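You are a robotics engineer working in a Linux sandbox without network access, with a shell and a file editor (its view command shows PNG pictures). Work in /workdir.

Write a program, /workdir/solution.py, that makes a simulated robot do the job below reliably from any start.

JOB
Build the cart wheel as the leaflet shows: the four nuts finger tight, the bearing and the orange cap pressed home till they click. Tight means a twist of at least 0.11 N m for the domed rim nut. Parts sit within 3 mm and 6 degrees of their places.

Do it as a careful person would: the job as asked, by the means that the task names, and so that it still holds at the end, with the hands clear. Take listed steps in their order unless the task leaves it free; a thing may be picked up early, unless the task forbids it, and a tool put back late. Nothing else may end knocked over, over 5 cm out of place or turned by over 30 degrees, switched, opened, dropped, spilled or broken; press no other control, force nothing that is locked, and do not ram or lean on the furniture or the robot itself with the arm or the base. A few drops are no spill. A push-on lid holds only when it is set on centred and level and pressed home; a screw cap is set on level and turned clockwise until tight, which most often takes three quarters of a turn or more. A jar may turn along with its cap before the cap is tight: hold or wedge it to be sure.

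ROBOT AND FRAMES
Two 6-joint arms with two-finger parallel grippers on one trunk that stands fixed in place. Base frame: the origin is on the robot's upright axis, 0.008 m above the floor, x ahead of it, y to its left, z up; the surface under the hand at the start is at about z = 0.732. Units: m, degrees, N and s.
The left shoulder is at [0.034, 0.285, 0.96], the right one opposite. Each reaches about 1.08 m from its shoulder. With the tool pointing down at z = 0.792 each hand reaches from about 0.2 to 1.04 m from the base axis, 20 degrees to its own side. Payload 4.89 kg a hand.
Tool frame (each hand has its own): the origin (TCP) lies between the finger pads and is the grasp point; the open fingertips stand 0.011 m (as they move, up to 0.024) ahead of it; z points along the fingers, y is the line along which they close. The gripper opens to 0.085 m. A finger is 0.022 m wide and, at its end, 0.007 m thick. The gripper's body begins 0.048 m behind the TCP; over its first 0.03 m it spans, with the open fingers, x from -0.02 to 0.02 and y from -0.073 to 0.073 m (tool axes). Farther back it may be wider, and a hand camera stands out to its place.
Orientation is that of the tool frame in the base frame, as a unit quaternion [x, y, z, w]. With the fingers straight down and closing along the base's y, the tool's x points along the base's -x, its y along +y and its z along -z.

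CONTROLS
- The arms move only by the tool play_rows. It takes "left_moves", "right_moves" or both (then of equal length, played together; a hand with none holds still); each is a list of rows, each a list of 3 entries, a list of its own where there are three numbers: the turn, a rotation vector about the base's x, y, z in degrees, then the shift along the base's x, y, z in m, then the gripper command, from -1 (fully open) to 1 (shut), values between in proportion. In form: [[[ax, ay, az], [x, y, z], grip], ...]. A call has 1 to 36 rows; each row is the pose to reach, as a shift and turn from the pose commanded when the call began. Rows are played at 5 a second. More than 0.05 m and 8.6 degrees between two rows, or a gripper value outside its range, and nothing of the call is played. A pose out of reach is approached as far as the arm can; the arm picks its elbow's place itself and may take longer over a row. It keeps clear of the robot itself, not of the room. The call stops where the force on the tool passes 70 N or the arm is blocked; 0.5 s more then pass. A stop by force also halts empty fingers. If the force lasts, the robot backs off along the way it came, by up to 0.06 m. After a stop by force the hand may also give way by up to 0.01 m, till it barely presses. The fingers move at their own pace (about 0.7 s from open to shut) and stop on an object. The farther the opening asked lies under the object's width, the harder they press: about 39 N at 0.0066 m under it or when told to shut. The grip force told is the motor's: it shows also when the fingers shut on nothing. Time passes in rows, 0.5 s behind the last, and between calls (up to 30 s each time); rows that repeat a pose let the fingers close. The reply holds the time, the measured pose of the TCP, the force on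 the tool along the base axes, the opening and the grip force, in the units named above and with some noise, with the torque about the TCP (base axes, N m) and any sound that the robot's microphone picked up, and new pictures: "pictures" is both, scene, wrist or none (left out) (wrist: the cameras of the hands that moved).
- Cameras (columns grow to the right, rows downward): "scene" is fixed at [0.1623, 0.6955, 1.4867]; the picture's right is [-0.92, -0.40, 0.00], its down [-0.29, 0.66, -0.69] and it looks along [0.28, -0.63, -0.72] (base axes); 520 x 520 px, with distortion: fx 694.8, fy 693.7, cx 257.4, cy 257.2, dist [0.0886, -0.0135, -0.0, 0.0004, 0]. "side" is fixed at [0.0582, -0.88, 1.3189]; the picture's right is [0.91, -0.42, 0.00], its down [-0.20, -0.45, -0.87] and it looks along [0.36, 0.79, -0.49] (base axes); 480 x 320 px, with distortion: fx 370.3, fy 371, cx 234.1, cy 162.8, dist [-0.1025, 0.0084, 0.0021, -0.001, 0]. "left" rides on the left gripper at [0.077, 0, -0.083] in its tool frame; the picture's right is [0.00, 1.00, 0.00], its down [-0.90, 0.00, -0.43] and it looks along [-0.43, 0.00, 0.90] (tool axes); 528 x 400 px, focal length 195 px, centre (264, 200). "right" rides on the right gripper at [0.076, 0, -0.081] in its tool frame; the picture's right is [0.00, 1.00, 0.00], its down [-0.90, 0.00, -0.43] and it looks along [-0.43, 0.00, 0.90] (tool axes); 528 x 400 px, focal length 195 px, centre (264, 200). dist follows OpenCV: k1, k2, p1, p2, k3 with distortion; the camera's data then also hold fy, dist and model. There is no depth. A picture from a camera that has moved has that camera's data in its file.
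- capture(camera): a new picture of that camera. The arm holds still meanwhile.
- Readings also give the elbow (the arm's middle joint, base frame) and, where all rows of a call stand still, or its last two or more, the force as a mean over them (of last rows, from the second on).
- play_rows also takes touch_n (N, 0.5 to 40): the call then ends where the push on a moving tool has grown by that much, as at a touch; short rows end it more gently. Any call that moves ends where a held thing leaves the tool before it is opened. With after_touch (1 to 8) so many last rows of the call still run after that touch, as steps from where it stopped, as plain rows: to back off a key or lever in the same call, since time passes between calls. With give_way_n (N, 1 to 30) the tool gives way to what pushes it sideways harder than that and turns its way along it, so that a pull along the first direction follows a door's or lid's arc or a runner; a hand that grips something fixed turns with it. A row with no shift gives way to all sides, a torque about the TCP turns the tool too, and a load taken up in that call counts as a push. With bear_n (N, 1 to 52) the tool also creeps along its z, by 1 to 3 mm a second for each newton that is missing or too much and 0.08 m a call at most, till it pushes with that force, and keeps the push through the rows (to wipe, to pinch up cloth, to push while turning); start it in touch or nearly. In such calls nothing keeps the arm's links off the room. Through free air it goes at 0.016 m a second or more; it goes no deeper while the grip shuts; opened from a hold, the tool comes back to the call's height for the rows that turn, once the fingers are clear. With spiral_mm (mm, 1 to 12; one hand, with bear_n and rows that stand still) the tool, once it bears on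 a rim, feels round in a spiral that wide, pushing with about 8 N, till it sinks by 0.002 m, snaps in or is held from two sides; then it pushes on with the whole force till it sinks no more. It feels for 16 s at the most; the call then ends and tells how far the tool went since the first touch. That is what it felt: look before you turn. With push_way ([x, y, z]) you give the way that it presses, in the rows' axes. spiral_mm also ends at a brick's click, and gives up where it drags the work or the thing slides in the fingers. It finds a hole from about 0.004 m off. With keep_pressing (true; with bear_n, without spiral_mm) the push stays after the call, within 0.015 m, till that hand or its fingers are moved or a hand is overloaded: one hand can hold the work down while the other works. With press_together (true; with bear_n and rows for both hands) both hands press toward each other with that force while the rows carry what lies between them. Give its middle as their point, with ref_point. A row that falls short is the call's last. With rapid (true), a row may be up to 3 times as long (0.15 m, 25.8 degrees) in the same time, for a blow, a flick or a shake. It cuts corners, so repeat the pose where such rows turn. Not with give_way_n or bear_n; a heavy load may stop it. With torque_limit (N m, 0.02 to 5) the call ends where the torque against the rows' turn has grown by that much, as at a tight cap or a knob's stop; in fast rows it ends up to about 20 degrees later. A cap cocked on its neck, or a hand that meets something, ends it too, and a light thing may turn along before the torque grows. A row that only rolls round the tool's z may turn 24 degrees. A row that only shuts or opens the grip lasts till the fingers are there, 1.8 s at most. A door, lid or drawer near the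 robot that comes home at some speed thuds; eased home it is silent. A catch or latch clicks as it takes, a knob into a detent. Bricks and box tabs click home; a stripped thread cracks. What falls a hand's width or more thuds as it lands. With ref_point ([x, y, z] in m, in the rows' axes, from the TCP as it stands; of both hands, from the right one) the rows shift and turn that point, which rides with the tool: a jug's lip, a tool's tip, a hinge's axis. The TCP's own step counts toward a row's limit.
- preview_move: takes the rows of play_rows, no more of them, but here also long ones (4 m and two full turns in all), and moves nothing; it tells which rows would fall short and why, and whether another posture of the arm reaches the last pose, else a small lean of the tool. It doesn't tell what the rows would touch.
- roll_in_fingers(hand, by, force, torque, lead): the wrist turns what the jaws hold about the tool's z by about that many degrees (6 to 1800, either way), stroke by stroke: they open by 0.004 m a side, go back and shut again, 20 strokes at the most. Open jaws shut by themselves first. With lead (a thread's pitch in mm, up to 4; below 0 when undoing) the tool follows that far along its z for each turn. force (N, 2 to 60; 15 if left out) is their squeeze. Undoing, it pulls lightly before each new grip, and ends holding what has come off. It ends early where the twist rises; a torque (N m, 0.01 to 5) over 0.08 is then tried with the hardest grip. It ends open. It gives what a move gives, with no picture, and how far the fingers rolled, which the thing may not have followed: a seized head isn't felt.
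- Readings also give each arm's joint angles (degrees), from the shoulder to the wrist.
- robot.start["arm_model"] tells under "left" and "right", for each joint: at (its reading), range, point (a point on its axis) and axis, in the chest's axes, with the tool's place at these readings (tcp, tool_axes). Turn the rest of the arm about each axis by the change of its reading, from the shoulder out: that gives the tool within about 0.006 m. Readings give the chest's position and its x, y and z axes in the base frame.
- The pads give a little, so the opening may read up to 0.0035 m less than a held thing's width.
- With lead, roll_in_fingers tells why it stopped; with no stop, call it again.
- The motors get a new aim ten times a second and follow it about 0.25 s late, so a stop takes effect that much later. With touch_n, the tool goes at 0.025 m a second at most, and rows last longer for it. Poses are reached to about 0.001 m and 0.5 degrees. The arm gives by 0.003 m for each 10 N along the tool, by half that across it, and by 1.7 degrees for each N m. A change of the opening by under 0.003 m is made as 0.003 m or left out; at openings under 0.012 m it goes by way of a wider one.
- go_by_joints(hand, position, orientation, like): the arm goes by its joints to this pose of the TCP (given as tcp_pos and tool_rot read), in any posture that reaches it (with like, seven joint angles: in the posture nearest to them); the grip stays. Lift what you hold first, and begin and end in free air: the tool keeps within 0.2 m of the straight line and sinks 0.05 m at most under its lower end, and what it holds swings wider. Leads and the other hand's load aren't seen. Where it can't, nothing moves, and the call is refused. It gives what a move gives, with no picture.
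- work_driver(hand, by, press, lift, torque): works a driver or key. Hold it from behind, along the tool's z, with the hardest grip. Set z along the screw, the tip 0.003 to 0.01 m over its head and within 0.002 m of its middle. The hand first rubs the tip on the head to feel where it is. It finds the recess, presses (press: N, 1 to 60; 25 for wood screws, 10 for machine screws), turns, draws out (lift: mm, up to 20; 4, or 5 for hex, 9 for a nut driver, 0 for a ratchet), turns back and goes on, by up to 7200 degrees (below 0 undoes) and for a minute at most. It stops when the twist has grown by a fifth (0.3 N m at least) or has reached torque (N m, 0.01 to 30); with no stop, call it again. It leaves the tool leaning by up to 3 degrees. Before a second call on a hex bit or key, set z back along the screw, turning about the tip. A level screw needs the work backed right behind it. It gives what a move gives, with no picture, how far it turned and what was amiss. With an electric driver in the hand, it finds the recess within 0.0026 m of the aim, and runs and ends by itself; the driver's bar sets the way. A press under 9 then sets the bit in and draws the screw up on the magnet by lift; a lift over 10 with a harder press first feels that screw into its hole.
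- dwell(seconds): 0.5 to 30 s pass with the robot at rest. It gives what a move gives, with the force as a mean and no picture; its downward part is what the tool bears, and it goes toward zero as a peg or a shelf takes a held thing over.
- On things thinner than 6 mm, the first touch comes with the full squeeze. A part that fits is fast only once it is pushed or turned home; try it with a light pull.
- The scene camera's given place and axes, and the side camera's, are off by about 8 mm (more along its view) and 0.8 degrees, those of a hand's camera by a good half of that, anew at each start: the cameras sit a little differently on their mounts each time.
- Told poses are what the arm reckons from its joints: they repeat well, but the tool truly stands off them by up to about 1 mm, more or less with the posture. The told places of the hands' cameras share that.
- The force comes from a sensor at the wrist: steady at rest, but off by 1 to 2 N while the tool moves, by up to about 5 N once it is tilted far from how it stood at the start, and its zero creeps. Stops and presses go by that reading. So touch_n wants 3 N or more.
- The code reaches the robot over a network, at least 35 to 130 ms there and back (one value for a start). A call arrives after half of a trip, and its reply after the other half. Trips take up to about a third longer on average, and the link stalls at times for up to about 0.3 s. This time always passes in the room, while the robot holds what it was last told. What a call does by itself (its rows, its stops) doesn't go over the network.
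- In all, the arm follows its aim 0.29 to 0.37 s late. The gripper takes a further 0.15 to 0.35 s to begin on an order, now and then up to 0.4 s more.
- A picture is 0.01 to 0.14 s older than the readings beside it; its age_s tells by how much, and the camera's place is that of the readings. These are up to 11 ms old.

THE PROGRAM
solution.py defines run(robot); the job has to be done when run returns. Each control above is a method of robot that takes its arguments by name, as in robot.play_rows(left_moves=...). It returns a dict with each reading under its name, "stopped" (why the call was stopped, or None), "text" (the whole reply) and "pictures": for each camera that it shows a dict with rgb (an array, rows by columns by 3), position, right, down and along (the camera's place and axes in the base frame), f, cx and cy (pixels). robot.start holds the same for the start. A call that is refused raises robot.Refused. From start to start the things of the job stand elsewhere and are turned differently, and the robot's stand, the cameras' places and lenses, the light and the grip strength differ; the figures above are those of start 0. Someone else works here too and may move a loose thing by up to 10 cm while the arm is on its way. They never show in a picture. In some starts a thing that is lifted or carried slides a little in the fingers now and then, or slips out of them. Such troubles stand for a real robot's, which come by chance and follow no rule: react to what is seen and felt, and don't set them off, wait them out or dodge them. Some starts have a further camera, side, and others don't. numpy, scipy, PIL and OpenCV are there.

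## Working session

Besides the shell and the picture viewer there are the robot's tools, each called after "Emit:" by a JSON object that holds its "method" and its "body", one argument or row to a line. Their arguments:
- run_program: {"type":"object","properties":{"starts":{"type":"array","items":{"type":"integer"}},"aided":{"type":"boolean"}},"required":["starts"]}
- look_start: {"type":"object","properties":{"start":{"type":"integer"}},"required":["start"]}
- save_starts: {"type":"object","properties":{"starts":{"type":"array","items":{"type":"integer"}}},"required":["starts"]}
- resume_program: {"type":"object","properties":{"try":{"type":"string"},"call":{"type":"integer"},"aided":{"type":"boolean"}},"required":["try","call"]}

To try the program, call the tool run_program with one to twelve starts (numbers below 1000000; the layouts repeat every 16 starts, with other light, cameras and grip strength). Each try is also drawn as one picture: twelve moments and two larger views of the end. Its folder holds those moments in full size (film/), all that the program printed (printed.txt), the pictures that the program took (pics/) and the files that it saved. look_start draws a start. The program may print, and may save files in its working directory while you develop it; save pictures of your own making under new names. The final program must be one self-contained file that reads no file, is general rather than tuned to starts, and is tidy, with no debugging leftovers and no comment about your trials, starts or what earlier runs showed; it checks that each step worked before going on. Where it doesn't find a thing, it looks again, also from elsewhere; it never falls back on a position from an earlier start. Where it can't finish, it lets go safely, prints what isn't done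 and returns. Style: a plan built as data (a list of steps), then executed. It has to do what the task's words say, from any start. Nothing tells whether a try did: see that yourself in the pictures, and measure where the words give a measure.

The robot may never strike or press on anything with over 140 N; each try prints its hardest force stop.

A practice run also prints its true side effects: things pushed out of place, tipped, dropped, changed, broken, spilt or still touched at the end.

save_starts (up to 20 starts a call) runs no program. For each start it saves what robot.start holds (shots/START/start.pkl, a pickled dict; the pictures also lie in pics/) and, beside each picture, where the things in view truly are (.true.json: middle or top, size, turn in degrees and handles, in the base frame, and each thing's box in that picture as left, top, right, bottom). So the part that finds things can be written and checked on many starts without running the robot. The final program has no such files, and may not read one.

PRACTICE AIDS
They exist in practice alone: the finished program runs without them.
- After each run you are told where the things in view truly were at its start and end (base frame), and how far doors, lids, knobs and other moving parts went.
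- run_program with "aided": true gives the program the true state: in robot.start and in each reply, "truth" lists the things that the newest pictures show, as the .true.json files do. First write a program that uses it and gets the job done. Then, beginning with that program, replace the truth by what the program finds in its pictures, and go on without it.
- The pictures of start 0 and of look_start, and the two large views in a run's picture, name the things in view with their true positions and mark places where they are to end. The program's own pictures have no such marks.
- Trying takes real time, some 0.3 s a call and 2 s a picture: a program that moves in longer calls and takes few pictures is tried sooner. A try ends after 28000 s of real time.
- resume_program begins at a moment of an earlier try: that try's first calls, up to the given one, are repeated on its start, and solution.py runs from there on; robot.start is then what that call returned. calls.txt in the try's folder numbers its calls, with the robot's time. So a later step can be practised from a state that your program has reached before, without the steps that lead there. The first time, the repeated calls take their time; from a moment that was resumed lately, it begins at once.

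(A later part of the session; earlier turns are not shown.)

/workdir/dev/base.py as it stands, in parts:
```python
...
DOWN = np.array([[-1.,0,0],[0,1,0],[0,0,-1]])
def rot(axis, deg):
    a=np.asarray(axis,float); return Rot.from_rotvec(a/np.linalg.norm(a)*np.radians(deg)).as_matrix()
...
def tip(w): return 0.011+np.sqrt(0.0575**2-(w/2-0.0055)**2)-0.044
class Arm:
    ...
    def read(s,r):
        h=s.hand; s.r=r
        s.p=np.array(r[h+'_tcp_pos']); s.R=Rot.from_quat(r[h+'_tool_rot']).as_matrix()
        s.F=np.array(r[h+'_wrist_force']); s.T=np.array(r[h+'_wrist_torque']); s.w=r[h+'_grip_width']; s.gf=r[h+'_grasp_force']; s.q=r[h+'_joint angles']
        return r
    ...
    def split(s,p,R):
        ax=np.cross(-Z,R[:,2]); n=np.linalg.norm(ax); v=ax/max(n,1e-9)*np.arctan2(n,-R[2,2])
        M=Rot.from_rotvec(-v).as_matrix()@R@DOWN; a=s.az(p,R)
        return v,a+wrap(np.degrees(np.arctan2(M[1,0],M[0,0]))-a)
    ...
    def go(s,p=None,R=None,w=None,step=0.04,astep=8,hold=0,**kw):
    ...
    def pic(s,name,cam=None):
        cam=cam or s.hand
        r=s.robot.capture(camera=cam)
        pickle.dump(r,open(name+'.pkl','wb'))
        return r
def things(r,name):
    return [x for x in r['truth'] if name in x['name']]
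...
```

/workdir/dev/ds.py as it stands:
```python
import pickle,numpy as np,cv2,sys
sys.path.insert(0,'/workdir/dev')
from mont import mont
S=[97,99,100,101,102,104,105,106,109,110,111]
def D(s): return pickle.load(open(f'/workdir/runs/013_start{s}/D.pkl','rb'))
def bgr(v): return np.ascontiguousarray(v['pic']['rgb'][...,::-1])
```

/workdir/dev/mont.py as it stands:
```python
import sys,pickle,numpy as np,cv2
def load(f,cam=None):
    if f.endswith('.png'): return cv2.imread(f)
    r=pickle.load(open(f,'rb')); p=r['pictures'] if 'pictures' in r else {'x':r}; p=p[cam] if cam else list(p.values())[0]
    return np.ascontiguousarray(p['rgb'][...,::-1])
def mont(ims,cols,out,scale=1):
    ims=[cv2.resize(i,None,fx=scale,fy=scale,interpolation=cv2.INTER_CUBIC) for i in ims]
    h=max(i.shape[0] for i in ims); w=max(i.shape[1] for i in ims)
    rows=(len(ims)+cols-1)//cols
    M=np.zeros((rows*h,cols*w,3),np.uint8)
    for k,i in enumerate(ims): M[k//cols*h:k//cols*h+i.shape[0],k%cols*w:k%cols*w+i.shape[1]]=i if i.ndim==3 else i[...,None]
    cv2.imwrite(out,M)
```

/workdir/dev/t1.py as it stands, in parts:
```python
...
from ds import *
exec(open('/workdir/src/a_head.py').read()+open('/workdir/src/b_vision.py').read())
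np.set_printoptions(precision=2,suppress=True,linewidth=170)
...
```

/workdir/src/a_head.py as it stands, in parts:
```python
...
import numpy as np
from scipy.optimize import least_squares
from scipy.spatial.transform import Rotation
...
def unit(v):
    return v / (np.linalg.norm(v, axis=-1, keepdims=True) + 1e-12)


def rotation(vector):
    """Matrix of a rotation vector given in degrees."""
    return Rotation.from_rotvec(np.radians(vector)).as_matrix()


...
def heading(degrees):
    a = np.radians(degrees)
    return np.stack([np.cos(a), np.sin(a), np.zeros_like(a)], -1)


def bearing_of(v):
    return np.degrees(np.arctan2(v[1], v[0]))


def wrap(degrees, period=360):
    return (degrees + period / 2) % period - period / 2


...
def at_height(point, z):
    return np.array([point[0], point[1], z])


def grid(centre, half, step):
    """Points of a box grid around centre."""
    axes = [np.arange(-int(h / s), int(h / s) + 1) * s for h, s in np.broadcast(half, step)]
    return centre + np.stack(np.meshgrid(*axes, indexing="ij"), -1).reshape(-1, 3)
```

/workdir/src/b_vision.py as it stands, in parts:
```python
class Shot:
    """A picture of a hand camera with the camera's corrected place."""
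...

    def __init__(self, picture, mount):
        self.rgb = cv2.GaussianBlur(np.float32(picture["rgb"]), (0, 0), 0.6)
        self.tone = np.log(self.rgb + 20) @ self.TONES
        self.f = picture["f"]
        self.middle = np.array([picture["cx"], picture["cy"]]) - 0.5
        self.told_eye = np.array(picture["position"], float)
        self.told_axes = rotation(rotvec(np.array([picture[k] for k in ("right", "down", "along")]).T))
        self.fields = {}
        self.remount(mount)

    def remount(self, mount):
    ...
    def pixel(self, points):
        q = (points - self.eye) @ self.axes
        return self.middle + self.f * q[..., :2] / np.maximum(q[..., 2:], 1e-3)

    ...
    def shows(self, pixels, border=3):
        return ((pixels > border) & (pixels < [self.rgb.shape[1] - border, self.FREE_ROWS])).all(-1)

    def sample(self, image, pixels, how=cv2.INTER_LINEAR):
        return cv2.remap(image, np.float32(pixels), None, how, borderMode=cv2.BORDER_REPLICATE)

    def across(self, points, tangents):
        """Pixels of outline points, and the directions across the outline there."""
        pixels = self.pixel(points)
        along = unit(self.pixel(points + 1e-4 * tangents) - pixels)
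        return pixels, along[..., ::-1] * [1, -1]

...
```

View /workdir/v/a.png

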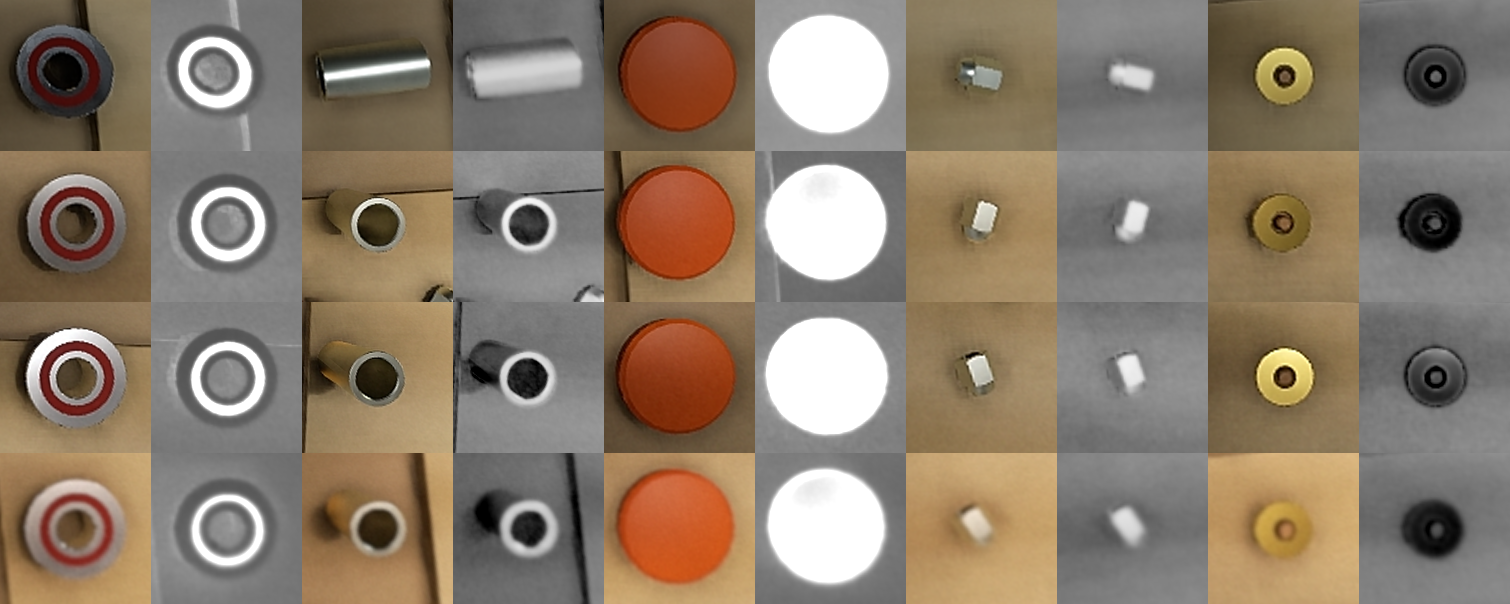

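```bash
cd /workdir; python3 - <<'E'
s=open('src/a_head.py').read()
s=s.replace("from scipy.optimize","from scipy.ndimage import map_coordinates\nfrom scipy.optimize")
open('src/a_head.py','w').write(s)
s=open('src/b_vision.py').read()
s=s.replace('''    def __init__(self, picture, mount):
''','''    def __init__(self, picture, mount, wood=None):
''').replace('''        self.fields = {}
''','''        self.fields = {}
        self.wood = wood
''').replace('''    def across(self''','''    def cue(self, name):
        """A colour map in which the bare wood is even, lit or shaded."""
        if name not in self.fields:
            r, g, b = cv2.split(self.rgb / np.float32(self.wood))
            level = (r + g + b) / 3 + 0.15
            self.fields.update(grey=(b - 0.7 * r - 0.3 * g) / level, brass=(g - b) / level, red=(r - g) / level,
                               light=0.5 * np.log(level))
        return self.fields[name]

    def across(self''')
open('src/b_vision.py','w').write(s)
E
cat > src/c_looks.py <<'E'


@dataclass(frozen=True)
class Look:
    """How a small part shows from above in one stance: a pattern (over x, y in mm) in a colour map."""
    kind: str
    lying: bool
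    cue: str
    height: float
    extent: int
    pattern: callable
    enough: float
    turns: tuple = (0,)
    may_lean: bool = False

    def template(self, turn=0):
        """The pattern at 1 mm a pixel, and the pixels of it that count."""
        size = 2 * self.extent + 1
        x, y = (np.mgrid[:4 * size, :4 * size] + 0.5) / 4 - size / 2
        c, s, _ = heading(turn)
        fine = np.float32(self.pattern(c * x + s * y, c * y - s * x, np.hypot(x, y)))
        image = cv2.GaussianBlur(cv2.resize(fine, (size, size), interpolation=cv2.INTER_AREA), (0, 0), 0.8)
        used = cv2.dilate(np.float32(abs(image) > 0.15), cv2.getStructuringElement(cv2.MORPH_ELLIPSE, (9, 9)))
        image = (image - image[used > 0].mean()) * used
        return image / np.linalg.norm(image), used


NUT_LYING = Look("nut", True, "grey", 0.013, 15, lambda x, y, r: np.where(
    x < 3, (x > -8.5) & (abs(y) < 3.75), 0.9 * (np.hypot(x - 3, y) < 4.6)), 0.72, tuple(range(0, 360, 20)))
NUT_UPRIGHT = Look("nut", False, "grey", 0.016, 13, lambda x, y, r: (r < 4.4) + 0.3 * (r < 7), 0.72)
TUBE_LYING = Look("tube", True, "grey", 0.018, 29, lambda x, y, r: (abs(x) < 21) & (abs(y) < 8), 0.8,
                  tuple(range(0, 180, 15)), True)
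TUBE_UPRIGHT = Look("tube", False, "grey", 0.042, 16, lambda x, y, r: (r > 8.3) & (r < 11), 0.55)
WASHER = Look("washer", False, "brass", 0.0022, 17, lambda x, y, r: (r < 11.7) - 0.6 * (r < 4.3), 0.6)
BEARING = Look("bearing", False, "red", 0.013, 21, lambda x, y, r: (abs(r - 13) < 2) - 0.25 * (abs(r - 14) < 6), 0.55,
               may_lean=True)
CAP = Look("cap", False, "red", 0.007, 30, lambda x, y, r: r < 24, 0.7, may_lean=True)
LOOKS = (NUT_LYING, NUT_UPRIGHT, TUBE_LYING, TUBE_UPRIGHT, WASHER, BEARING, CAP)
FAINT = 0.035


@dataclass(eq=False)
class Sighting:
    look: Look
    place: np.ndarray
    axes: np.ndarray
    score: float


def top_view(shots, cue, centre, half, steep):
    """A colour map of the level through centre at 1 mm a pixel, blended from the shots."""
    rows, columns = np.ceil(np.broadcast_to(half, 2) * 1000).astype(int)
    points = centre + np.stack([*np.mgrid[-rows:rows + 1, -columns:columns + 1] / 1000.0,
                                np.zeros((2 * rows + 1, 2 * columns + 1))], -1)
    total, weights = 0, 1e-20
    for shot in shots:
        pixels = shot.pixel(points)
        weight = shot.shows(pixels) * unit(shot.eye - points)[..., 2] ** steep
        total, weights = total + weight * shot.sample(shot.cue(cue), pixels), weights + weight
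    return np.float32(total / weights), points, weights > 1e-19


def spot(shots, look, centre, half, steep=0):
    """Likely places of a part on the level through centre, the best first."""
    image, points, seen = top_view(shots, look.cue, centre + look.height * Z, half + look.extent / 1000, steep)
    scores = []
    for turn in look.turns:
        template, used = look.template(turn)
        spread = cv2.filter2D(image ** 2, -1, used) - cv2.filter2D(image, -1, used) ** 2 / used.sum()
        scores.append(cv2.filter2D(image, -1, template) / np.sqrt(abs(spread) + used.sum() * FAINT ** 2))
    best, turns = np.max(scores, 0) * seen, np.argmax(scores, 0)
    inside = (abs(points - centre)[..., :2] <= half).all(-1)
    peaks = (best == cv2.dilate(best, np.ones((17, 17)))) & (best > 0.7 * look.enough) & inside
    found = [Sighting(look, points[i, j], rotation(look.turns[turns[i, j]] * Z), best[i, j]) for i, j in np.argwhere(peaks)]
    return sorted(found, key=lambda sighting: -sighting.score)


def refine(shots, sighting):
    """The place and lie for which the part's pattern fits all shots best."""
    look = sighting.look
    template, used = look.template()
    pattern = template[used > 0]
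    local = np.pad(np.argwhere(used > 0) - look.extent, ((0, 0), (0, 1))) / 1000
    free = np.array([look.may_lean and not look.lying, look.may_lean, look.lying])
    shots = [shot for shot in shots if shot.shows(shot.pixel(sighting.place + local @ sighting.axes.T)).all()]
    if not shots:
        return Sighting(look, sighting.place, sighting.axes, 0)

    def pose(x):
        return sighting.place + x[:3] / 1000, sighting.axes @ rotation(3 * x[3:] * free)

    def samples(x):
        place, axes = pose(x)
        values = np.array([map_coordinates(shot.cue(look.cue), shot.pixel(place + local @ axes.T).T[::-1], float, 1, "nearest")
                           for shot in shots])
        values -= values.mean(1, keepdims=True)
        return values / np.sqrt((values ** 2).sum(1, keepdims=True) + len(local) * FAINT ** 2)

    def misses(x):
        return np.append(samples(x - 100) - pattern, (x - 100) * 0.002)

    x = least_squares(misses, np.full(6, 100.0), diff_step=0.002, x_scale=0.02, max_nfev=25, ftol=1e-4).x - 100
    return Sighting(look, *pose(x), (samples(x) @ pattern).mean())
E
cat > dev/lib.py <<'E'
import sys,time,glob; sys.path.insert(0,'/workdir/dev')
from ds import *
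exec(''.join(open(f).read() for f in sorted(glob.glob('/workdir/src/*.py'))))
np.set_printoptions(precision=1,suppress=True,linewidth=190)
M=pickle.load(open('/workdir/dev/M.pkl','rb'))
def setup(s):
    d=D(s); top=M[s,'cal'][:3]; zb=top[2]-0.0557
    wood=np.median(d['sur2']['pic']['rgb'][60:228].reshape(-1,3),0)
    return d,top,zb,lambda k:Shot(d[k]['pic'],M[s,'cal'][3:],wood)
E
cat > dev/t4.py <<'E'
from lib import *
for s in S:
    d,top,zb,sh=setup(s)
    for k in d:
        if k.endswith('_0') and k.startswith(tuple(sys.argv[1:])):
            t=d[k]['target']; kind=t['name'].split()[-1]; shots=[sh(k),sh(k[:-1]+'1')]; t0=time.time()
            c=[]
            for L in LOOKS:
                if L.kind==kind:
                    cc=[refine(shots,x) for z in(zb,zb-0.012) for x in spot(shots,L,at_height(t['centre'],z),0.015)[:1]]
                    if L is NUT_LYING and cc:
                        b=max(cc,key=lambda x:x.score); cc=[b,refine(shots,Sighting(L,b.place,b.axes@rotation(180*Z),0))]
                    elif cc: cc=[max(cc,key=lambda x:x.score)]
                    c+=cc
            c.sort(key=lambda x:-x.score)
            if not c: print(s,k,'none'); continue
            b=c[0]
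            print(s,k,'ly' if b.look.lying else 'up',[round(x.score,2) for x in c],'err',(b.place-at_height(t['centre'],t['foot_top_z'][0]+b.look.height))*1e3,'yaw',round(wrap(bearing_of(b.axes[:,0])-t['yaw'])) if b.look.lying else '','tilt',round(np.degrees(np.arccos(min(1,b.axes[2,2])))),t['tilt'],round(time.time()-t0,1))
E
cd dev; python3 t4.py nut | sed 's/np.float64//g'
```

```text
97 nut2_0 ly [(0.93), (0.93), (0.73)] err [ 0.7  1.1 -1.7] yaw 90 tilt 0 90 0.1
97 nut5_0 ly [(0.93), (0.92), (0.76)] err [-0.1  0.4 -0.9] yaw -89 tilt 0 90 0.1
97 nut6_0 ly [(0.91), (0.91), (0.73)] err [-0.4  0.6 -0.4] yaw -89 tilt 0 90 0.1
97 nut7_0 ly [(0.91), (0.9), (0.78)] err [-0.  -0.2 -1.6] yaw -88 tilt 0 90 0.1
99 nut4_0 ly [(0.91), (0.91), (0.68)] err [ 1.   1.3 -0.7] yaw 88 tilt 0 90 0.1
99 nut6_0 ly [(0.87), (0.87), (0.67)] err [-0.2 -0.2 -0.9] yaw -91 tilt 0 90 0.1
99 nut7_0 ly [(0.91), (0.9), (0.73)] err [-0.4 -0.1 -2.5] yaw -88 tilt 0 90 0.1
99 nut10_0 ly [(0.93), (0.92), (0.76)] err [-0.3 -0.7  4.7] yaw 87 tilt 0 90 0.1
100 nut2_0 ly [(0.82), (0.8), (0.7)] err [-0.3  0.7 -1. ] yaw -84 tilt 0 90 0.2
100 nut5_0 ly [(0.87), (0.87), (0.71)] err [-0.3  0.7 -0.1] yaw -88 tilt 0 90 0.1
100 nut6_0 ly [(0.89), (0.88), (0.79)] err [-1.7  0.1  0.4] yaw -94 tilt 0 90 0.1
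100 nut9_0 ly [(0.91), (0.91), (0.76)] err [-0.9  1.  -0.4] yaw -90 tilt 0 90 0.1
101 nut2_0 ly [(0.91), (0.91), (0.83)] err [-0.5 -0.2 -0.4] yaw -91 tilt 0 90 0.1
101 nut5_0 ly [(0.9), (0.89), (0.8)] err [ 1.  -1.7 -2. ] yaw -91 tilt 0 90 0.1
101 nut6_0 ly [(0.93), (0.93), (0.79)] err [ 1.7 -1.1  0.2] yaw 93 tilt 0 90 0.1
101 nut8_0 ly [(0.9), (0.89), (0.7)] err [-0.4  0.6 -0.1] yaw -87 tilt 0 90 0.1
102 nut4_0 ly [(0.93), (0.93), (0.76)] err [ 0.3  0.2 -0. ] yaw -91 tilt 0 90 0.1
102 nut6_0 ly [(0.89), (0.89), (0.73)] err [ 0.7  0.1 -1.7] yaw -89 tilt 0 90 0.1
102 nut9_0 ly [(0.89), (0.89), (0.76)] err [ 1.5 -0.8  0.4] yaw -90 tilt 0 90 0.1
102 nut10_0 ly [(0.88), (0.88), (0.74)] err [ 0.5 -0.1 -0.8] yaw -94 tilt 0 90 0.1
104 nut2_0 ly [(0.9), (0.89), (0.8)] err [ 0.6 -0.4  1. ] yaw -91 tilt 0 90 0.1
104 nut5_0 ly [(0.91), (0.9), (0.72)] err [-0.9  0.3 -0.3] yaw 87 tilt 0 90 0.1
104 nut7_0 ly [(0.88), (0.88), (0.77)] err [-1.2  0.9 -1. ] yaw 85 tilt 0 90 0.1
104 nut10_0 ly [(0.9), (0.89), (0.74)] err [-1.   0.2  0. ] yaw 88 tilt 0 90 0.1
105 nut2_0 ly [(0.92), (0.92), (0.74)] err [0.4 1.9 0.6] yaw 93 tilt 0 90 0.1
105 nut3_0 ly [(0.91), (0.91), (0.76)] err [ 0.9 -0.4  0.5] yaw -89 tilt 0 90 0.1
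105 nut6_0 ly [(0.9), (0.9), (0.74)] err [-0.   0.4 -0.1] yaw -89 tilt 0 90 0.1
105 nut8_0 ly [(0.91), (0.91), (0.72)] err [0.1 0.2 0.4] yaw -87 tilt 0 90 0.1
106 nut2_0 ly [(0.9), (0.9), (0.78)] err [-0.3 -0.1  0.7] yaw -93 tilt 0 90 0.1
106 nut5_0 ly [(0.93), (0.93), (0.74)] err [ 0.1 -0.4 -0.6] yaw -86 tilt 0 90 0.1
106 nut7_0 ly [(0.87), (0.86), (0.73)] err [ 0.1 -0.1 -0.9] yaw -87 tilt 0 90 0.2
106 nut8_0 ly [(0.86), (0.86), (0.75)] err [-0.6  0.2  0. ] yaw -91 tilt 0 90 0.1
109 nut4_0 ly [(0.91), (0.91), (0.68)] err [0.6 0.6 0. ] yaw -90 tilt 0 90 0.1
109 nut5_0 ly [(0.92), (0.92), (0.74)] err [ 0.3  0.9 -0.2] yaw -90 tilt 0 90 0.1
109 nut7_0 ly [(0.89), (0.88), (0.75)] err [ 0.5  0.4 -0.9] yaw -86 tilt 0 90 0.1
109 nut8_0 ly [(0.94), (0.94), (0.74)] err [ 0.   1.2 -0.5] yaw -89 tilt 0 90 0.1
110 nut2_0 ly [(0.85), (0.84), (0.76)] err [-0.1 -0.5 -2. ] yaw -93 tilt 0 90 0.1
110 nut5_0 up [(0.82), (0.72), (0.72)] err [-0.9 -0.9 -0.3] yaw  tilt 0 0 0.1
110 nut7_0 ly [(0.92), (0.91), (0.75)] err [-0.6  0.  -0.7] yaw -89 tilt 0 90 0.1
110 nut10_0 ly [(0.9), (0.89), (0.74)] err [-0.2  1.3 -1.5] yaw -94 tilt 0 90 0.1
111 nut2_0 ly [(0.94), (0.93), (0.79)] err [-1.5  0.6 -0.5] yaw -91 tilt 0 90 0.1
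111 nut5_0 ly [(0.91), (0.91), (0.77)] err [-0.7 -0.6 -1.5] yaw -90 tilt 0 90 0.1
111 nut6_0 ly [(0.9), (0.89), (0.77)] err [-1.1  0.9 -0.5] yaw -93 tilt 0 90 0.1
111 nut9_0 ly [(0.88), (0.88), (0.67)] err [-1.   2.7 -1.3] yaw 91 tilt 0 90 0.1
```

```bash
cd /workdir; cat > dev/t5.py <<'E'
from lib import *
ims=[]; G=[]; out=[]
for s in S:
    d,top,zb,sh=setup(s)
    for k in d:
        if k.endswith('_0') and k.startswith('nut') and d[k]['target']['tilt']>45:
            t=d[k]['target']; shots=[sh(k),sh(k[:-1]+'1')]
            b=max([refine(shots,x) for z in(zb,zb-0.012) for x in spot(shots,NUT_LYING,at_height(t['centre'],z),0.015)[:1]],key=lambda x:x.score)
            strip=(grid(0,(0.007,0.002,0),0.0005)).reshape(29,-1,3)
            e=[]
            for x in shots:
                v=x.sample(x.cue('light'),x.pixel(b.place+strip@b.axes.T)); m=v[11:18].mean(0)
                e.append([np.sqrt(((v[21:28]-m)**2).mean()),np.sqrt(((v[1:8]-m)**2).mean())])
            e=np.array(e)+0.005; r=np.log(e[:,0]/e[:,1])
            if r.sum()<0: b.axes=b.axes@rotation(180*Z); r=-r
            out.append(f"{s}{k[3:-2]} {r} {wrap(bearing_of(b.axes[:,0])-t['yaw']):.0f}")
            P=grid(0,(0.013,0.009,0),0.0002).reshape(-1,91 if len(grid(0,(0,0.009,0),0.0002))==91 else 89,3)
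            for x in shots:
                px=x.pixel(b.place+P@b.axes.T); im=np.clip(x.sample(x.rgb,px,cv2.INTER_CUBIC),0,255).astype(np.uint8)[...,::-1].copy(); cv2.putText(im,f'{s} {r.sum():.1f}',(2,10),0,0.35,(0,0,255)); ims.append(im); G.append(x.sample(x.cue('grey'),px))
print(' | '.join(out)); G=np.mean(G,0); print((G[::5,::5]/G.max()*9.9).astype(int)[2:-2,2:-2])
mont(ims,18,'/workdir/v/a.png')
E
cd dev; python3 t5.py
```

```text
972 [2.8 1. ] -91 | 975 [1.9 2.5] -89 | 976 [1.2 0.5] -90 | 977 [1.8 2.1] -88 | 994 [1.6 1.6] -92 | 996 [1.8 1.8] -91 | 997 [2.5 1.6] -88 | 9910 [2.5 1.8] 87 | 1002 [0.4 2.1] -84 | 1005 [1.2 0.4] -86 | 1006 [1.7 0.1] -94 | 1009 [2.2 1.9] -90 | 1012 [2.2 3.1] -91 | 1015 [1.2 0.2] 87 | 1016 [ 0.7 -0.4] -87 | 1018 [2.4 1.8] -87 | 1024 [2.3 1.6] -91 | 1026 [3.  1.5] -89 | 1029 [3.4 1.7] -90 | 10210 [3.4 1.7] -94 | 1042 [1.9 2.3] -91 | 1045 [2.2 0.9] 87 | 1047 [ 1.8 -0.1] -96 | 10410 [1.5 1.9] 88 | 1052 [1.4 1.8] -87 | 1053 [ 2.2 -0.5] -89 | 1056 [1.6 2.4] -89 | 1058 [2.3 1.1] -87 | 1062 [1.8 0.6] -93 | 1065 [2.1 1.8] -86 | 1067 [1.6 1.4] -87 | 1068 [2.6 1.5] -91 | 1094 [2.1 2. ] -90 | 1095 [1.9 2.2] -90 | 1097 [2.3 0.8] -86 | 1098 [2.2 0.7] -89 | 1102 [1.3 1.6] -93 | 1107 [0.6 1.3] -89 | 11010 [2.5 2.4] -94 | 1112 [1.5 0.4] -92 | 1115 [ 2.4 -0.1] -90 | 1116 [2.7 2.3] -93 | 1119 [2.9 1.9] -89
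[[-5 -5 -5 -5 -5 -5 -5 -5 -5 -5 -5 -5 -5 -5]
 [-6 -5 -5 -5 -5 -5 -4 -4 -4 -5 -5 -5 -5 -5]
 [-5 -5 -5 -4 -2 -1  0  0 -1 -2 -3 -5 -5 -5]
 [-5 -5 -4  0  2  4  5  5  5  3  1 -2 -4 -5]
 [-5 -5 -2  2  6  8  8  8  8  7  5  0 -4 -5]
 [-5 -5 -2  4  8  9  9  9  9  9  7  1 -3 -5]
 [-5 -5 -1  4  8  9  9  9  9  9  7  2 -4 -5]
 [-5 -5 -1  4  8  9  9  9  9  9  7  2 -4 -5]
 [-5 -5 -1  5  8  9  9  9  9  9  7  2 -4 -6]
 [-5 -5 -1  4  8  9  9  9  9  9  7  2 -4 -6]
 [-5 -5 -1  4  8  9  9  9  9  9  7  2 -3 -5]
 [-5 -5 -1  4  8  9  9  9  9  9  7  2 -3 -5]
 [-5 -5 -1  4  8  9  9  9  9  9  7  2 -3 -5]
 [-5 -5 -1  4  8  9  9  9  9  9  7  2 -3 -5]
 [-5 -4 -2  3  7  8  9  9  9  8  6  1 -3 -5]
 [-5 -4 -1  2  6  7  8  8  8  7  4  0 -3 -5]
 [-5 -4 -2  1  4  6  7  7  7  5  3  0 -3 -5]
 [-5 -4 -3  0  3  5  6  7  6  4  1 -1 -4 -5]
 [-5 -5 -4 -2  0  3  4  5  4  2  0 -2 -4 -5]
 [-5 -5 -5 -4 -2  0  0  1  0  0 -2 -4 -5 -5]
 [-5 -5 -5 -5 -4 -3 -3 -2 -3 -3 -4 -5 -6 -6]
 [-5 -5 -5 -5 -5 -5 -5 -5 -5 -5 -5 -6 -6 -5]
 [-4 -5 -5 -5 -5 -5 -5 -5 -5 -5 -5 -5 -5 -5]]
```

View /workdir/v/a.png

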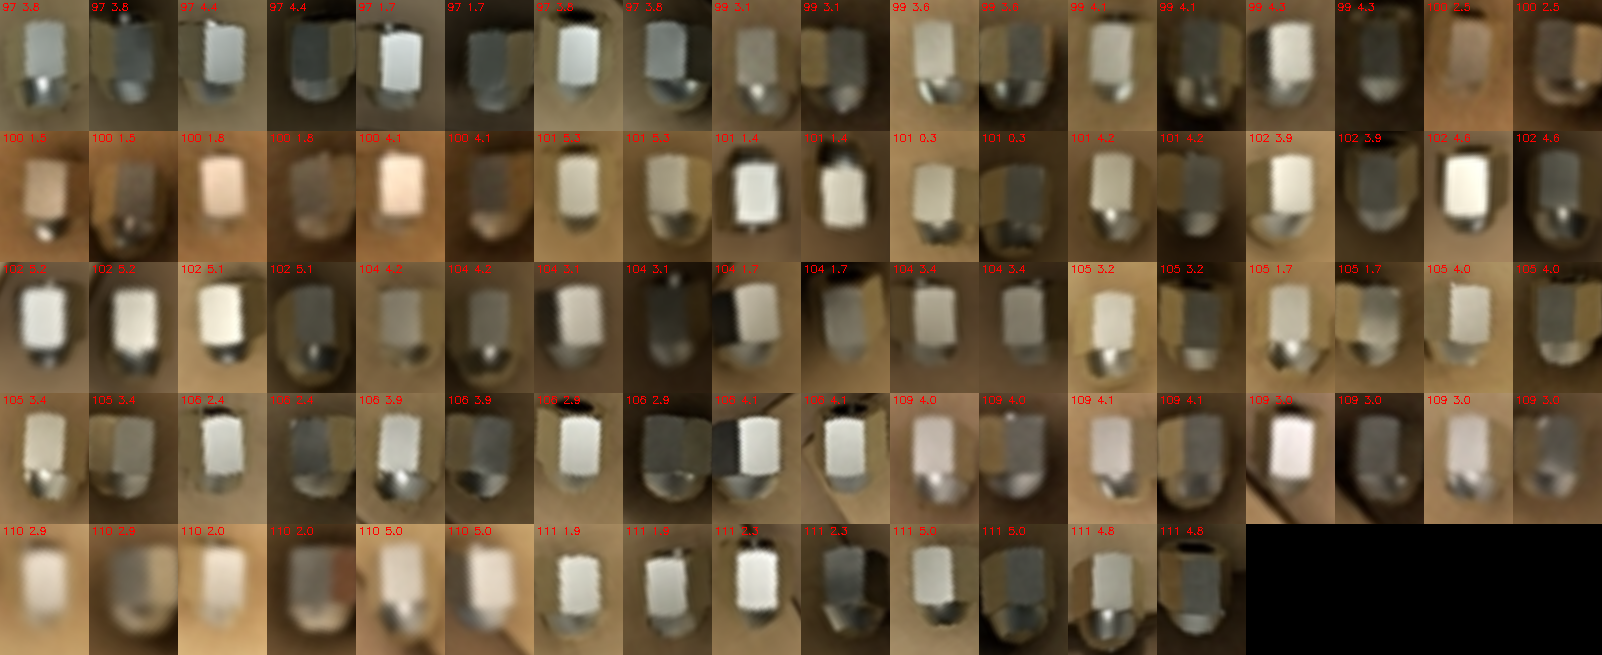

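```bash
cd /workdir; for r in runs/00[6-9]* runs/01[0-2]*; do echo $r $(ls $r | grep pkl | tr '\n' ' '); done; cd dev; python3 t4.py tube bearing cap | sed 's/np.float64//g'
```

```text
runs/006_start0 a.pkl w0a.pkl w0b.pkl w0c.pkl w1a.pkl w1b.pkl w1c.pkl w2a.pkl w2b.pkl w2c.pkl w3a.pkl w3b.pkl w3c.pkl wash3b.pkl
runs/007_start0 a.pkl
runs/007_start5 a.pkl
runs/008_start0 a.pkl h0.pkl h1.pkl h2.pkl h3.pkl h4.pkl h5.pkl h6.pkl h7.pkl
runs/009_start0 a.pkl b.pkl c.pkl
runs/010_start0 n0a.pkl
runs/011_start0 n0a.pkl n0b.pkl n0c.pkl n0d.pkl n0e.pkl n0f.pkl n0s.pkl n1a.pkl n1b.pkl n1c.pkl n1d.pkl n1e.pkl n1f.pkl n1s.pkl
runs/012_start0 b0.pkl b1.pkl b2.pkl b3.pkl e.pkl n0c.pkl t0.pkl t1.pkl t2.pkl
97 tube8_0 ly [(0.91)] err [-1.6 -0.   2.9] yaw 89 tilt 1 90 0.1
97 cap9_0 up [(0.96)] err [-0.5  0.6  0.6] yaw  tilt 3 0 0.1
97 bearing10_0 up [(0.96)] err [ 0.1 -2.5  7.9] yaw  tilt 27 26 0.1
99 tube2_0 up [(0.84)] err [-0.3 -0.3  0.1] yaw  tilt 0 0 0.1
99 bearing3_0 up [(0.95)] err [-0.3 -0.3  0.3] yaw  tilt 2 0 0.1
99 cap5_0 none
100 tube3_0 ly [(0.88)] err [-0.5  0.6  3. ] yaw 91 tilt 1 90 0.1
100 bearing4_0 up [(0.94)] err [-0.2 -2.2  9.7] yaw  tilt 30 29 0.1
100 cap10_0 up [(0.94)] err [-0.1  0.6 -0.6] yaw  tilt 4 0 0.1
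101 tube7_0 up [(0.86)] err [-0.2 -0.2  0.4] yaw  tilt 0 0 0.1
101 cap9_0 up [(0.96)] err [-0.2  0.6  0.6] yaw  tilt 3 0 0.1
101 bearing10_0 up [(0.96)] err [ 0.3  0.5 -0.2] yaw  tilt 2 0 0.1
102 cap2_0 up [(0.98)] err [ 0.9  0.7 10.1] yaw  tilt 16 27 0.1
102 bearing3_0 up [(0.93)] err [ 0.8  0.2 -0.3] yaw  tilt 2 0 0.0
102 tube5_0 up [(0.85)] err [-0.1  0.9  0.5] yaw  tilt 0 0 0.1
104 cap6_0 up [(0.95)] err [-0.6  0.1  0.6] yaw  tilt 3 0 0.1
104 tube8_0 up [(0.84)] err [-0.7  0.2  0.4] yaw  tilt 0 0 0.1
104 bearing9_0 up [(0.95)] err [0.3 0.1 0.5] yaw  tilt 3 0 0.1
105 cap7_0 up [(0.94)] err [ 0.1 -0.1  1.1] yaw  tilt 3 0 0.1
105 bearing9_0 up [(0.96)] err [ 0.4 -0.6  0.5] yaw  tilt 2 0 0.0
105 tube10_0 up [(0.88)] err [-0.1 -0.6  1. ] yaw  tilt 0 0 0.1
106 bearing6_0 up [(0.96)] err [0.2 0.2 0.8] yaw  tilt 2 0 0.1
106 tube9_0 up [(0.83)] err [ 0.4 -0.6  0.7] yaw  tilt 0 0 0.1
106 cap10_0 up [(0.95)] err [-0.3 -0.3  1.6] yaw  tilt 3 0 0.1
109 bearing2_0 up [(0.96)] err [0.4 0.4 0.1] yaw  tilt 3 0 0.0
109 cap3_0 up [(0.95)] err [0.1 0.5 0.9] yaw  tilt 4 0 0.0
109 tube6_0 up [(0.89)] err [0.6 0.4 0. ] yaw  tilt 0 0 0.1
110 cap6_0 up [(0.96)] err [-0.3 -0.2 -0. ] yaw  tilt 3 0 0.0
110 bearing8_0 up [(0.92)] err [ 0.2  0.4 -0.1] yaw  tilt 2 0 0.1
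110 tube9_0 up [(0.87)] err [-0.3  0.2  0.2] yaw  tilt 0 0 0.1
111 tube7_0 up [(0.89)] err [-0.7  0.1  0.4] yaw  tilt 0 0 0.1
111 cap8_0 up [(0.94)] err [-1.1  0.2 -0.2] yaw  tilt 3 0 0.1
111 bearing10_0 up [(0.97)] err [-1.   0.7 -0.4] yaw  tilt 3 0 0.1
```

```bash
cd /workdir; python3 -c "
import sys; sys.path.insert(0,'dev')
from mont import *
fs=['011_start0/n0a','011_start0/n0b','011_start0/n0c','011_start0/n0d','011_start0/n1d','012_start0/e']
mont([load('runs/'+f+'.pkl')[60:330,100:430] for f in fs],3,'v/a.png',1.7)"
```

```text
(no output)
```

View /workdir/v/a.png

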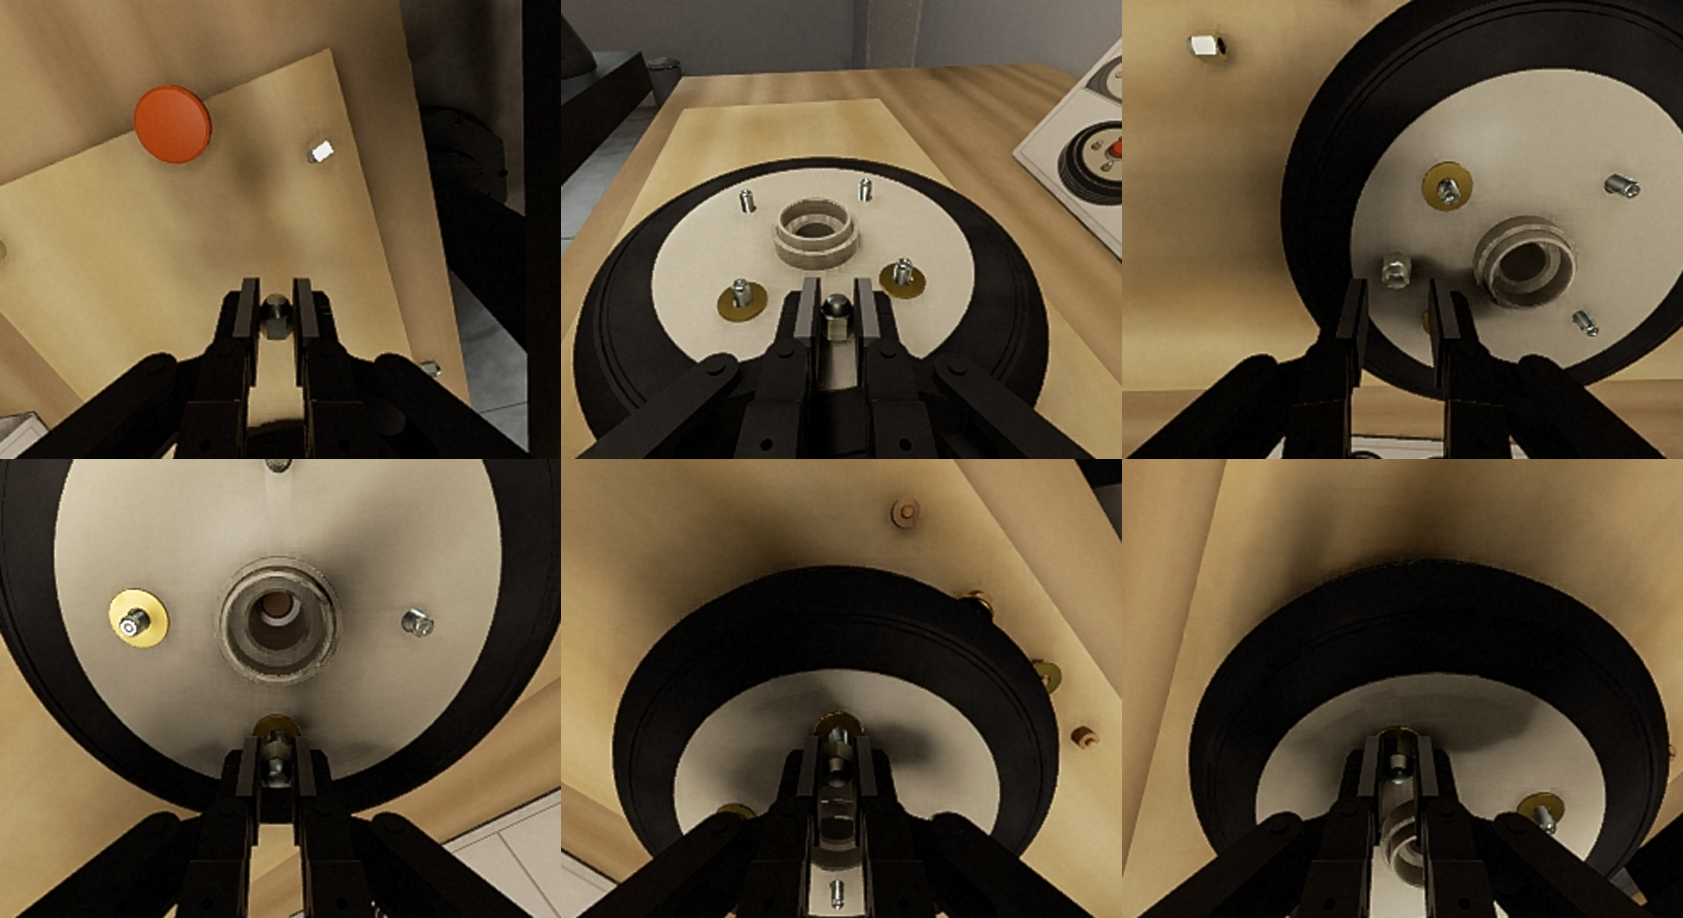

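```bash
cd /workdir; cp solution.py dev/collect.py; cat dev/base.py > solution.py; cat >> solution.py <<'E'
def run(robot):
    L=Arm(robot,'left'); A=Arm(robot,'right')
    print({k:(v if k!='joints' else v[:2]) for k,v in robot.start['arm_model']['right'].items()} if isinstance(robot.start['arm_model']['right'],dict) else robot.start['arm_model']['right'][:2])
    t=things(robot.start,'wheel rim')[0]; c=np.array(t['centre']); zt=c[2]-0.05
    L.go([0.5,0.5,1.08])
    q=np.array([0.68,-0.33,0])
    A.go([0.62,-0.4,0.95],w=0.014)
    for tilt in (55,62,68,74):
        R=rot(Z,-90)@rot(Y,tilt)@DOWN
        A.go([q[0],q[1],zt+0.09],R,hold=2)
        A.go([q[0],q[1],zt+0.005],step=0.003,touch_n=4)
        s,co=np.sin(np.radians(tilt)),np.cos(np.radians(tilt))
        print(tilt,'tcp h',A.p[2]-zt,'finger contact h',0.011*s+tip(0.014)*co,A.T,A.F,A.q,A.r['stopped'])
        if tilt==68: A.pic('s','side')
        A.go([q[0],q[1],zt+0.09])
    for tilt in (20,35,45):
        R=rot(X,tilt)@DOWN
        A.go([q[0],q[1],zt+0.09],R,hold=2)
        A.go([q[0],q[1],zt+0.005],step=0.003,touch_n=4)
        s,co=np.sin(np.radians(tilt)),np.cos(np.radians(tilt))
        print('side',tilt,'tcp h',A.p[2]-zt,'finger contact h',0.014*s+tip(0.014)*co)
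        A.go([q[0],q[1],zt+0.09])
E
```

```text
(no output)
```

Emit:
{"method": "run_program", "body": {
  "starts": [0],
  "aided": true
}}

```text
start 0: the program ran to its end; ended at 68 s after 24 calls; force stops 0; side effects: none; picture: runs/014_start0/film.png
truly, at the start (base frame, m): flat-free tyre middle [0.442, 0.24, 0.77], turned 180.0 degrees; rim face plate middle [0.493, -0.259, 0.751], turned -68.0 degrees; bearing spacer tube middle [0.558, -0.4, 0.765], turned -3.0 degrees; rim washer middle [0.292, 0.085, 0.754], turned -88.0 degrees; rim washer middle [0.294, 0.023, 0.754], turned -88.0 degrees; rim washer middle [0.296, -0.039, 0.754], turned -88.0 degrees; rim washer middle [0.298, -0.101, 0.754], turned -88.0 degrees; wheel bearing middle [0.565, -0.452, 0.744], turned -81.0 degrees; hub dust cap middle [0.384, -0.435, 0.75], turned 38.0 degrees; domed rim nut middle [0.253, -0.152, 0.739], turned -94.0 degrees; domed rim nut middle [0.301, -0.39, 0.751], turned 109.0 degrees; domed rim nut middle [0.327, -0.178, 0.751], turned 1.0 degrees; domed rim nut middle [0.34, -0.358, 0.751], turned -19.0 degrees; cart wheel leaflet middle [0.771, -0.018, 0.865], turned -94.0 degrees; wheel rim middle [0.423, -0.016, 0.782], turned -88.0 degrees; cart wheel kit board middle [0.423, -0.016, 0.748], turned -88.0 degrees
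truly, at the end (base frame, m): flat-free tyre middle [0.442, 0.24, 0.77], turned 180.0 degrees; rim face plate middle [0.493, -0.259, 0.751], turned -68.0 degrees; bearing spacer tube middle [0.558, -0.4, 0.765], turned -3.0 degrees; rim washer middle [0.292, 0.085, 0.754], turned -88.0 degrees; rim washer middle [0.294, 0.023, 0.754], turned -88.0 degrees; rim washer middle [0.296, -0.039, 0.754], turned -88.0 degrees; rim washer middle [0.298, -0.101, 0.754], turned -88.0 degrees; wheel bearing middle [0.565, -0.452, 0.744], turned -81.0 degrees; hub dust cap middle [0.384, -0.435, 0.75], turned 38.0 degrees; domed rim nut middle [0.253, -0.152, 0.739], turned -94.0 degrees; domed rim nut middle [0.301, -0.39, 0.751], turned 109.0 degrees; domed rim nut middle [0.327, -0.178, 0.751], turned 1.0 degrees; domed rim nut middle [0.34, -0.358, 0.751], turned -19.0 degrees; cart wheel leaflet middle [0.771, -0.018, 0.865], turned -94.0 degrees; wheel rim middle [0.423, -0.016, 0.782], turned -88.0 degrees; cart wheel kit board middle [0.423, -0.016, 0.748], turned -88.0 degrees
{'at': [-16.0, 11.54, 0.0, 96.19, 107.73, 90.0, -15.99], 'range': [[-170.0, 170.0], [-95.0, 112.0], [0.0, 0.0], [2.0, 164.0], [-66.0, 273.0], [-170.0, 170.0], [-175.0, 175.0]], 'point': [[0.06, -0.42, 0.0], [0.098, -0.2873, 0.0], [0.098, -0.2873, 0.0], [0.1437, -0.4367, 0.4164], [0.5026, -0.5396, 0.297], [0.5376, -0.4175, 0.297], [0.6337, -0.4451, 0.197]], 'axis': [[0.0, 0.0, 1.0], [0.2756, 0.9613, 0.0], [0.0, 0.0, 0.0], [0.2756, 0.9613, 0.0], [-0.2756, -0.9613, 0.0], [-0.9613, 0.2756, -0.0001], [0.0001, 0.0, -1.0]], 'slides': [False, False, False, False, False, False, False], 'tcp': [0.6337, -0.4451, 0.055], 'tool_axes': [[-1.0, 0.0002, -0.0001], [0.0002, 1.0, 0.0], [0.0001, 0.0, -1.0]]}
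55 tcp h 0.02310000000000001 finger contact h 0.0230520711202118 [-0.13  0.02  0.15] [ 0.8 -0.1  2.7] [-22.2, 45.0, 0.0, 99.5, 116.1, 40.7, 54.5] stopped in row 26 (right hand): the force on the tool changed by as much as was asked; the commanded pose now lies on the row's line, as far along as the tool got
62 tcp h 0.021199999999999997 finger contact h 0.021205289933266924 [-0.07  0.09  0.29] [ 1.7 -0.1  1.5] [-23.5, 47.4, 0.0, 97.6, 108.0, 36.0, 47.1] stopped in row 26 (right hand): the force on the tool changed by as much as was asked; the commanded pose now lies on the row's line, as far along as the tool got
68 tcp h 0.019299999999999984 finger contact h 0.019369553432119685 [-0.15  0.01  0.15] [ 0.5 -0.4  2.5] [-24.4, 49.8, 0.0, 95.1, 99.4, 32.4, 39.5] stopped in row 26 (right hand): the force on the tool changed by as much as was asked; the commanded pose now lies on the row's line, as far along as the tool got
74 tcp h 0.027900000000000036 finger contact h 0.017321600050230503 [-0.3   0.02  0.22] [0.8 0.2 2.8] [-25.1, 51.4, 0.0, 92.1, 87.9, 29.5, 31.0] stopped in row 23 (right hand): the force on the tool changed by as much as was asked; the commanded pose now lies on the row's line, as far along as the tool got
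side 20 tcp h 0.026900000000000035 finger contact h 0.027792362796410456
side 35 tcp h 0.026900000000000035 finger contact h 0.028083265578552015
side 45 tcp h 0.025900000000000034 finger contact h 0.027209774023258748
```

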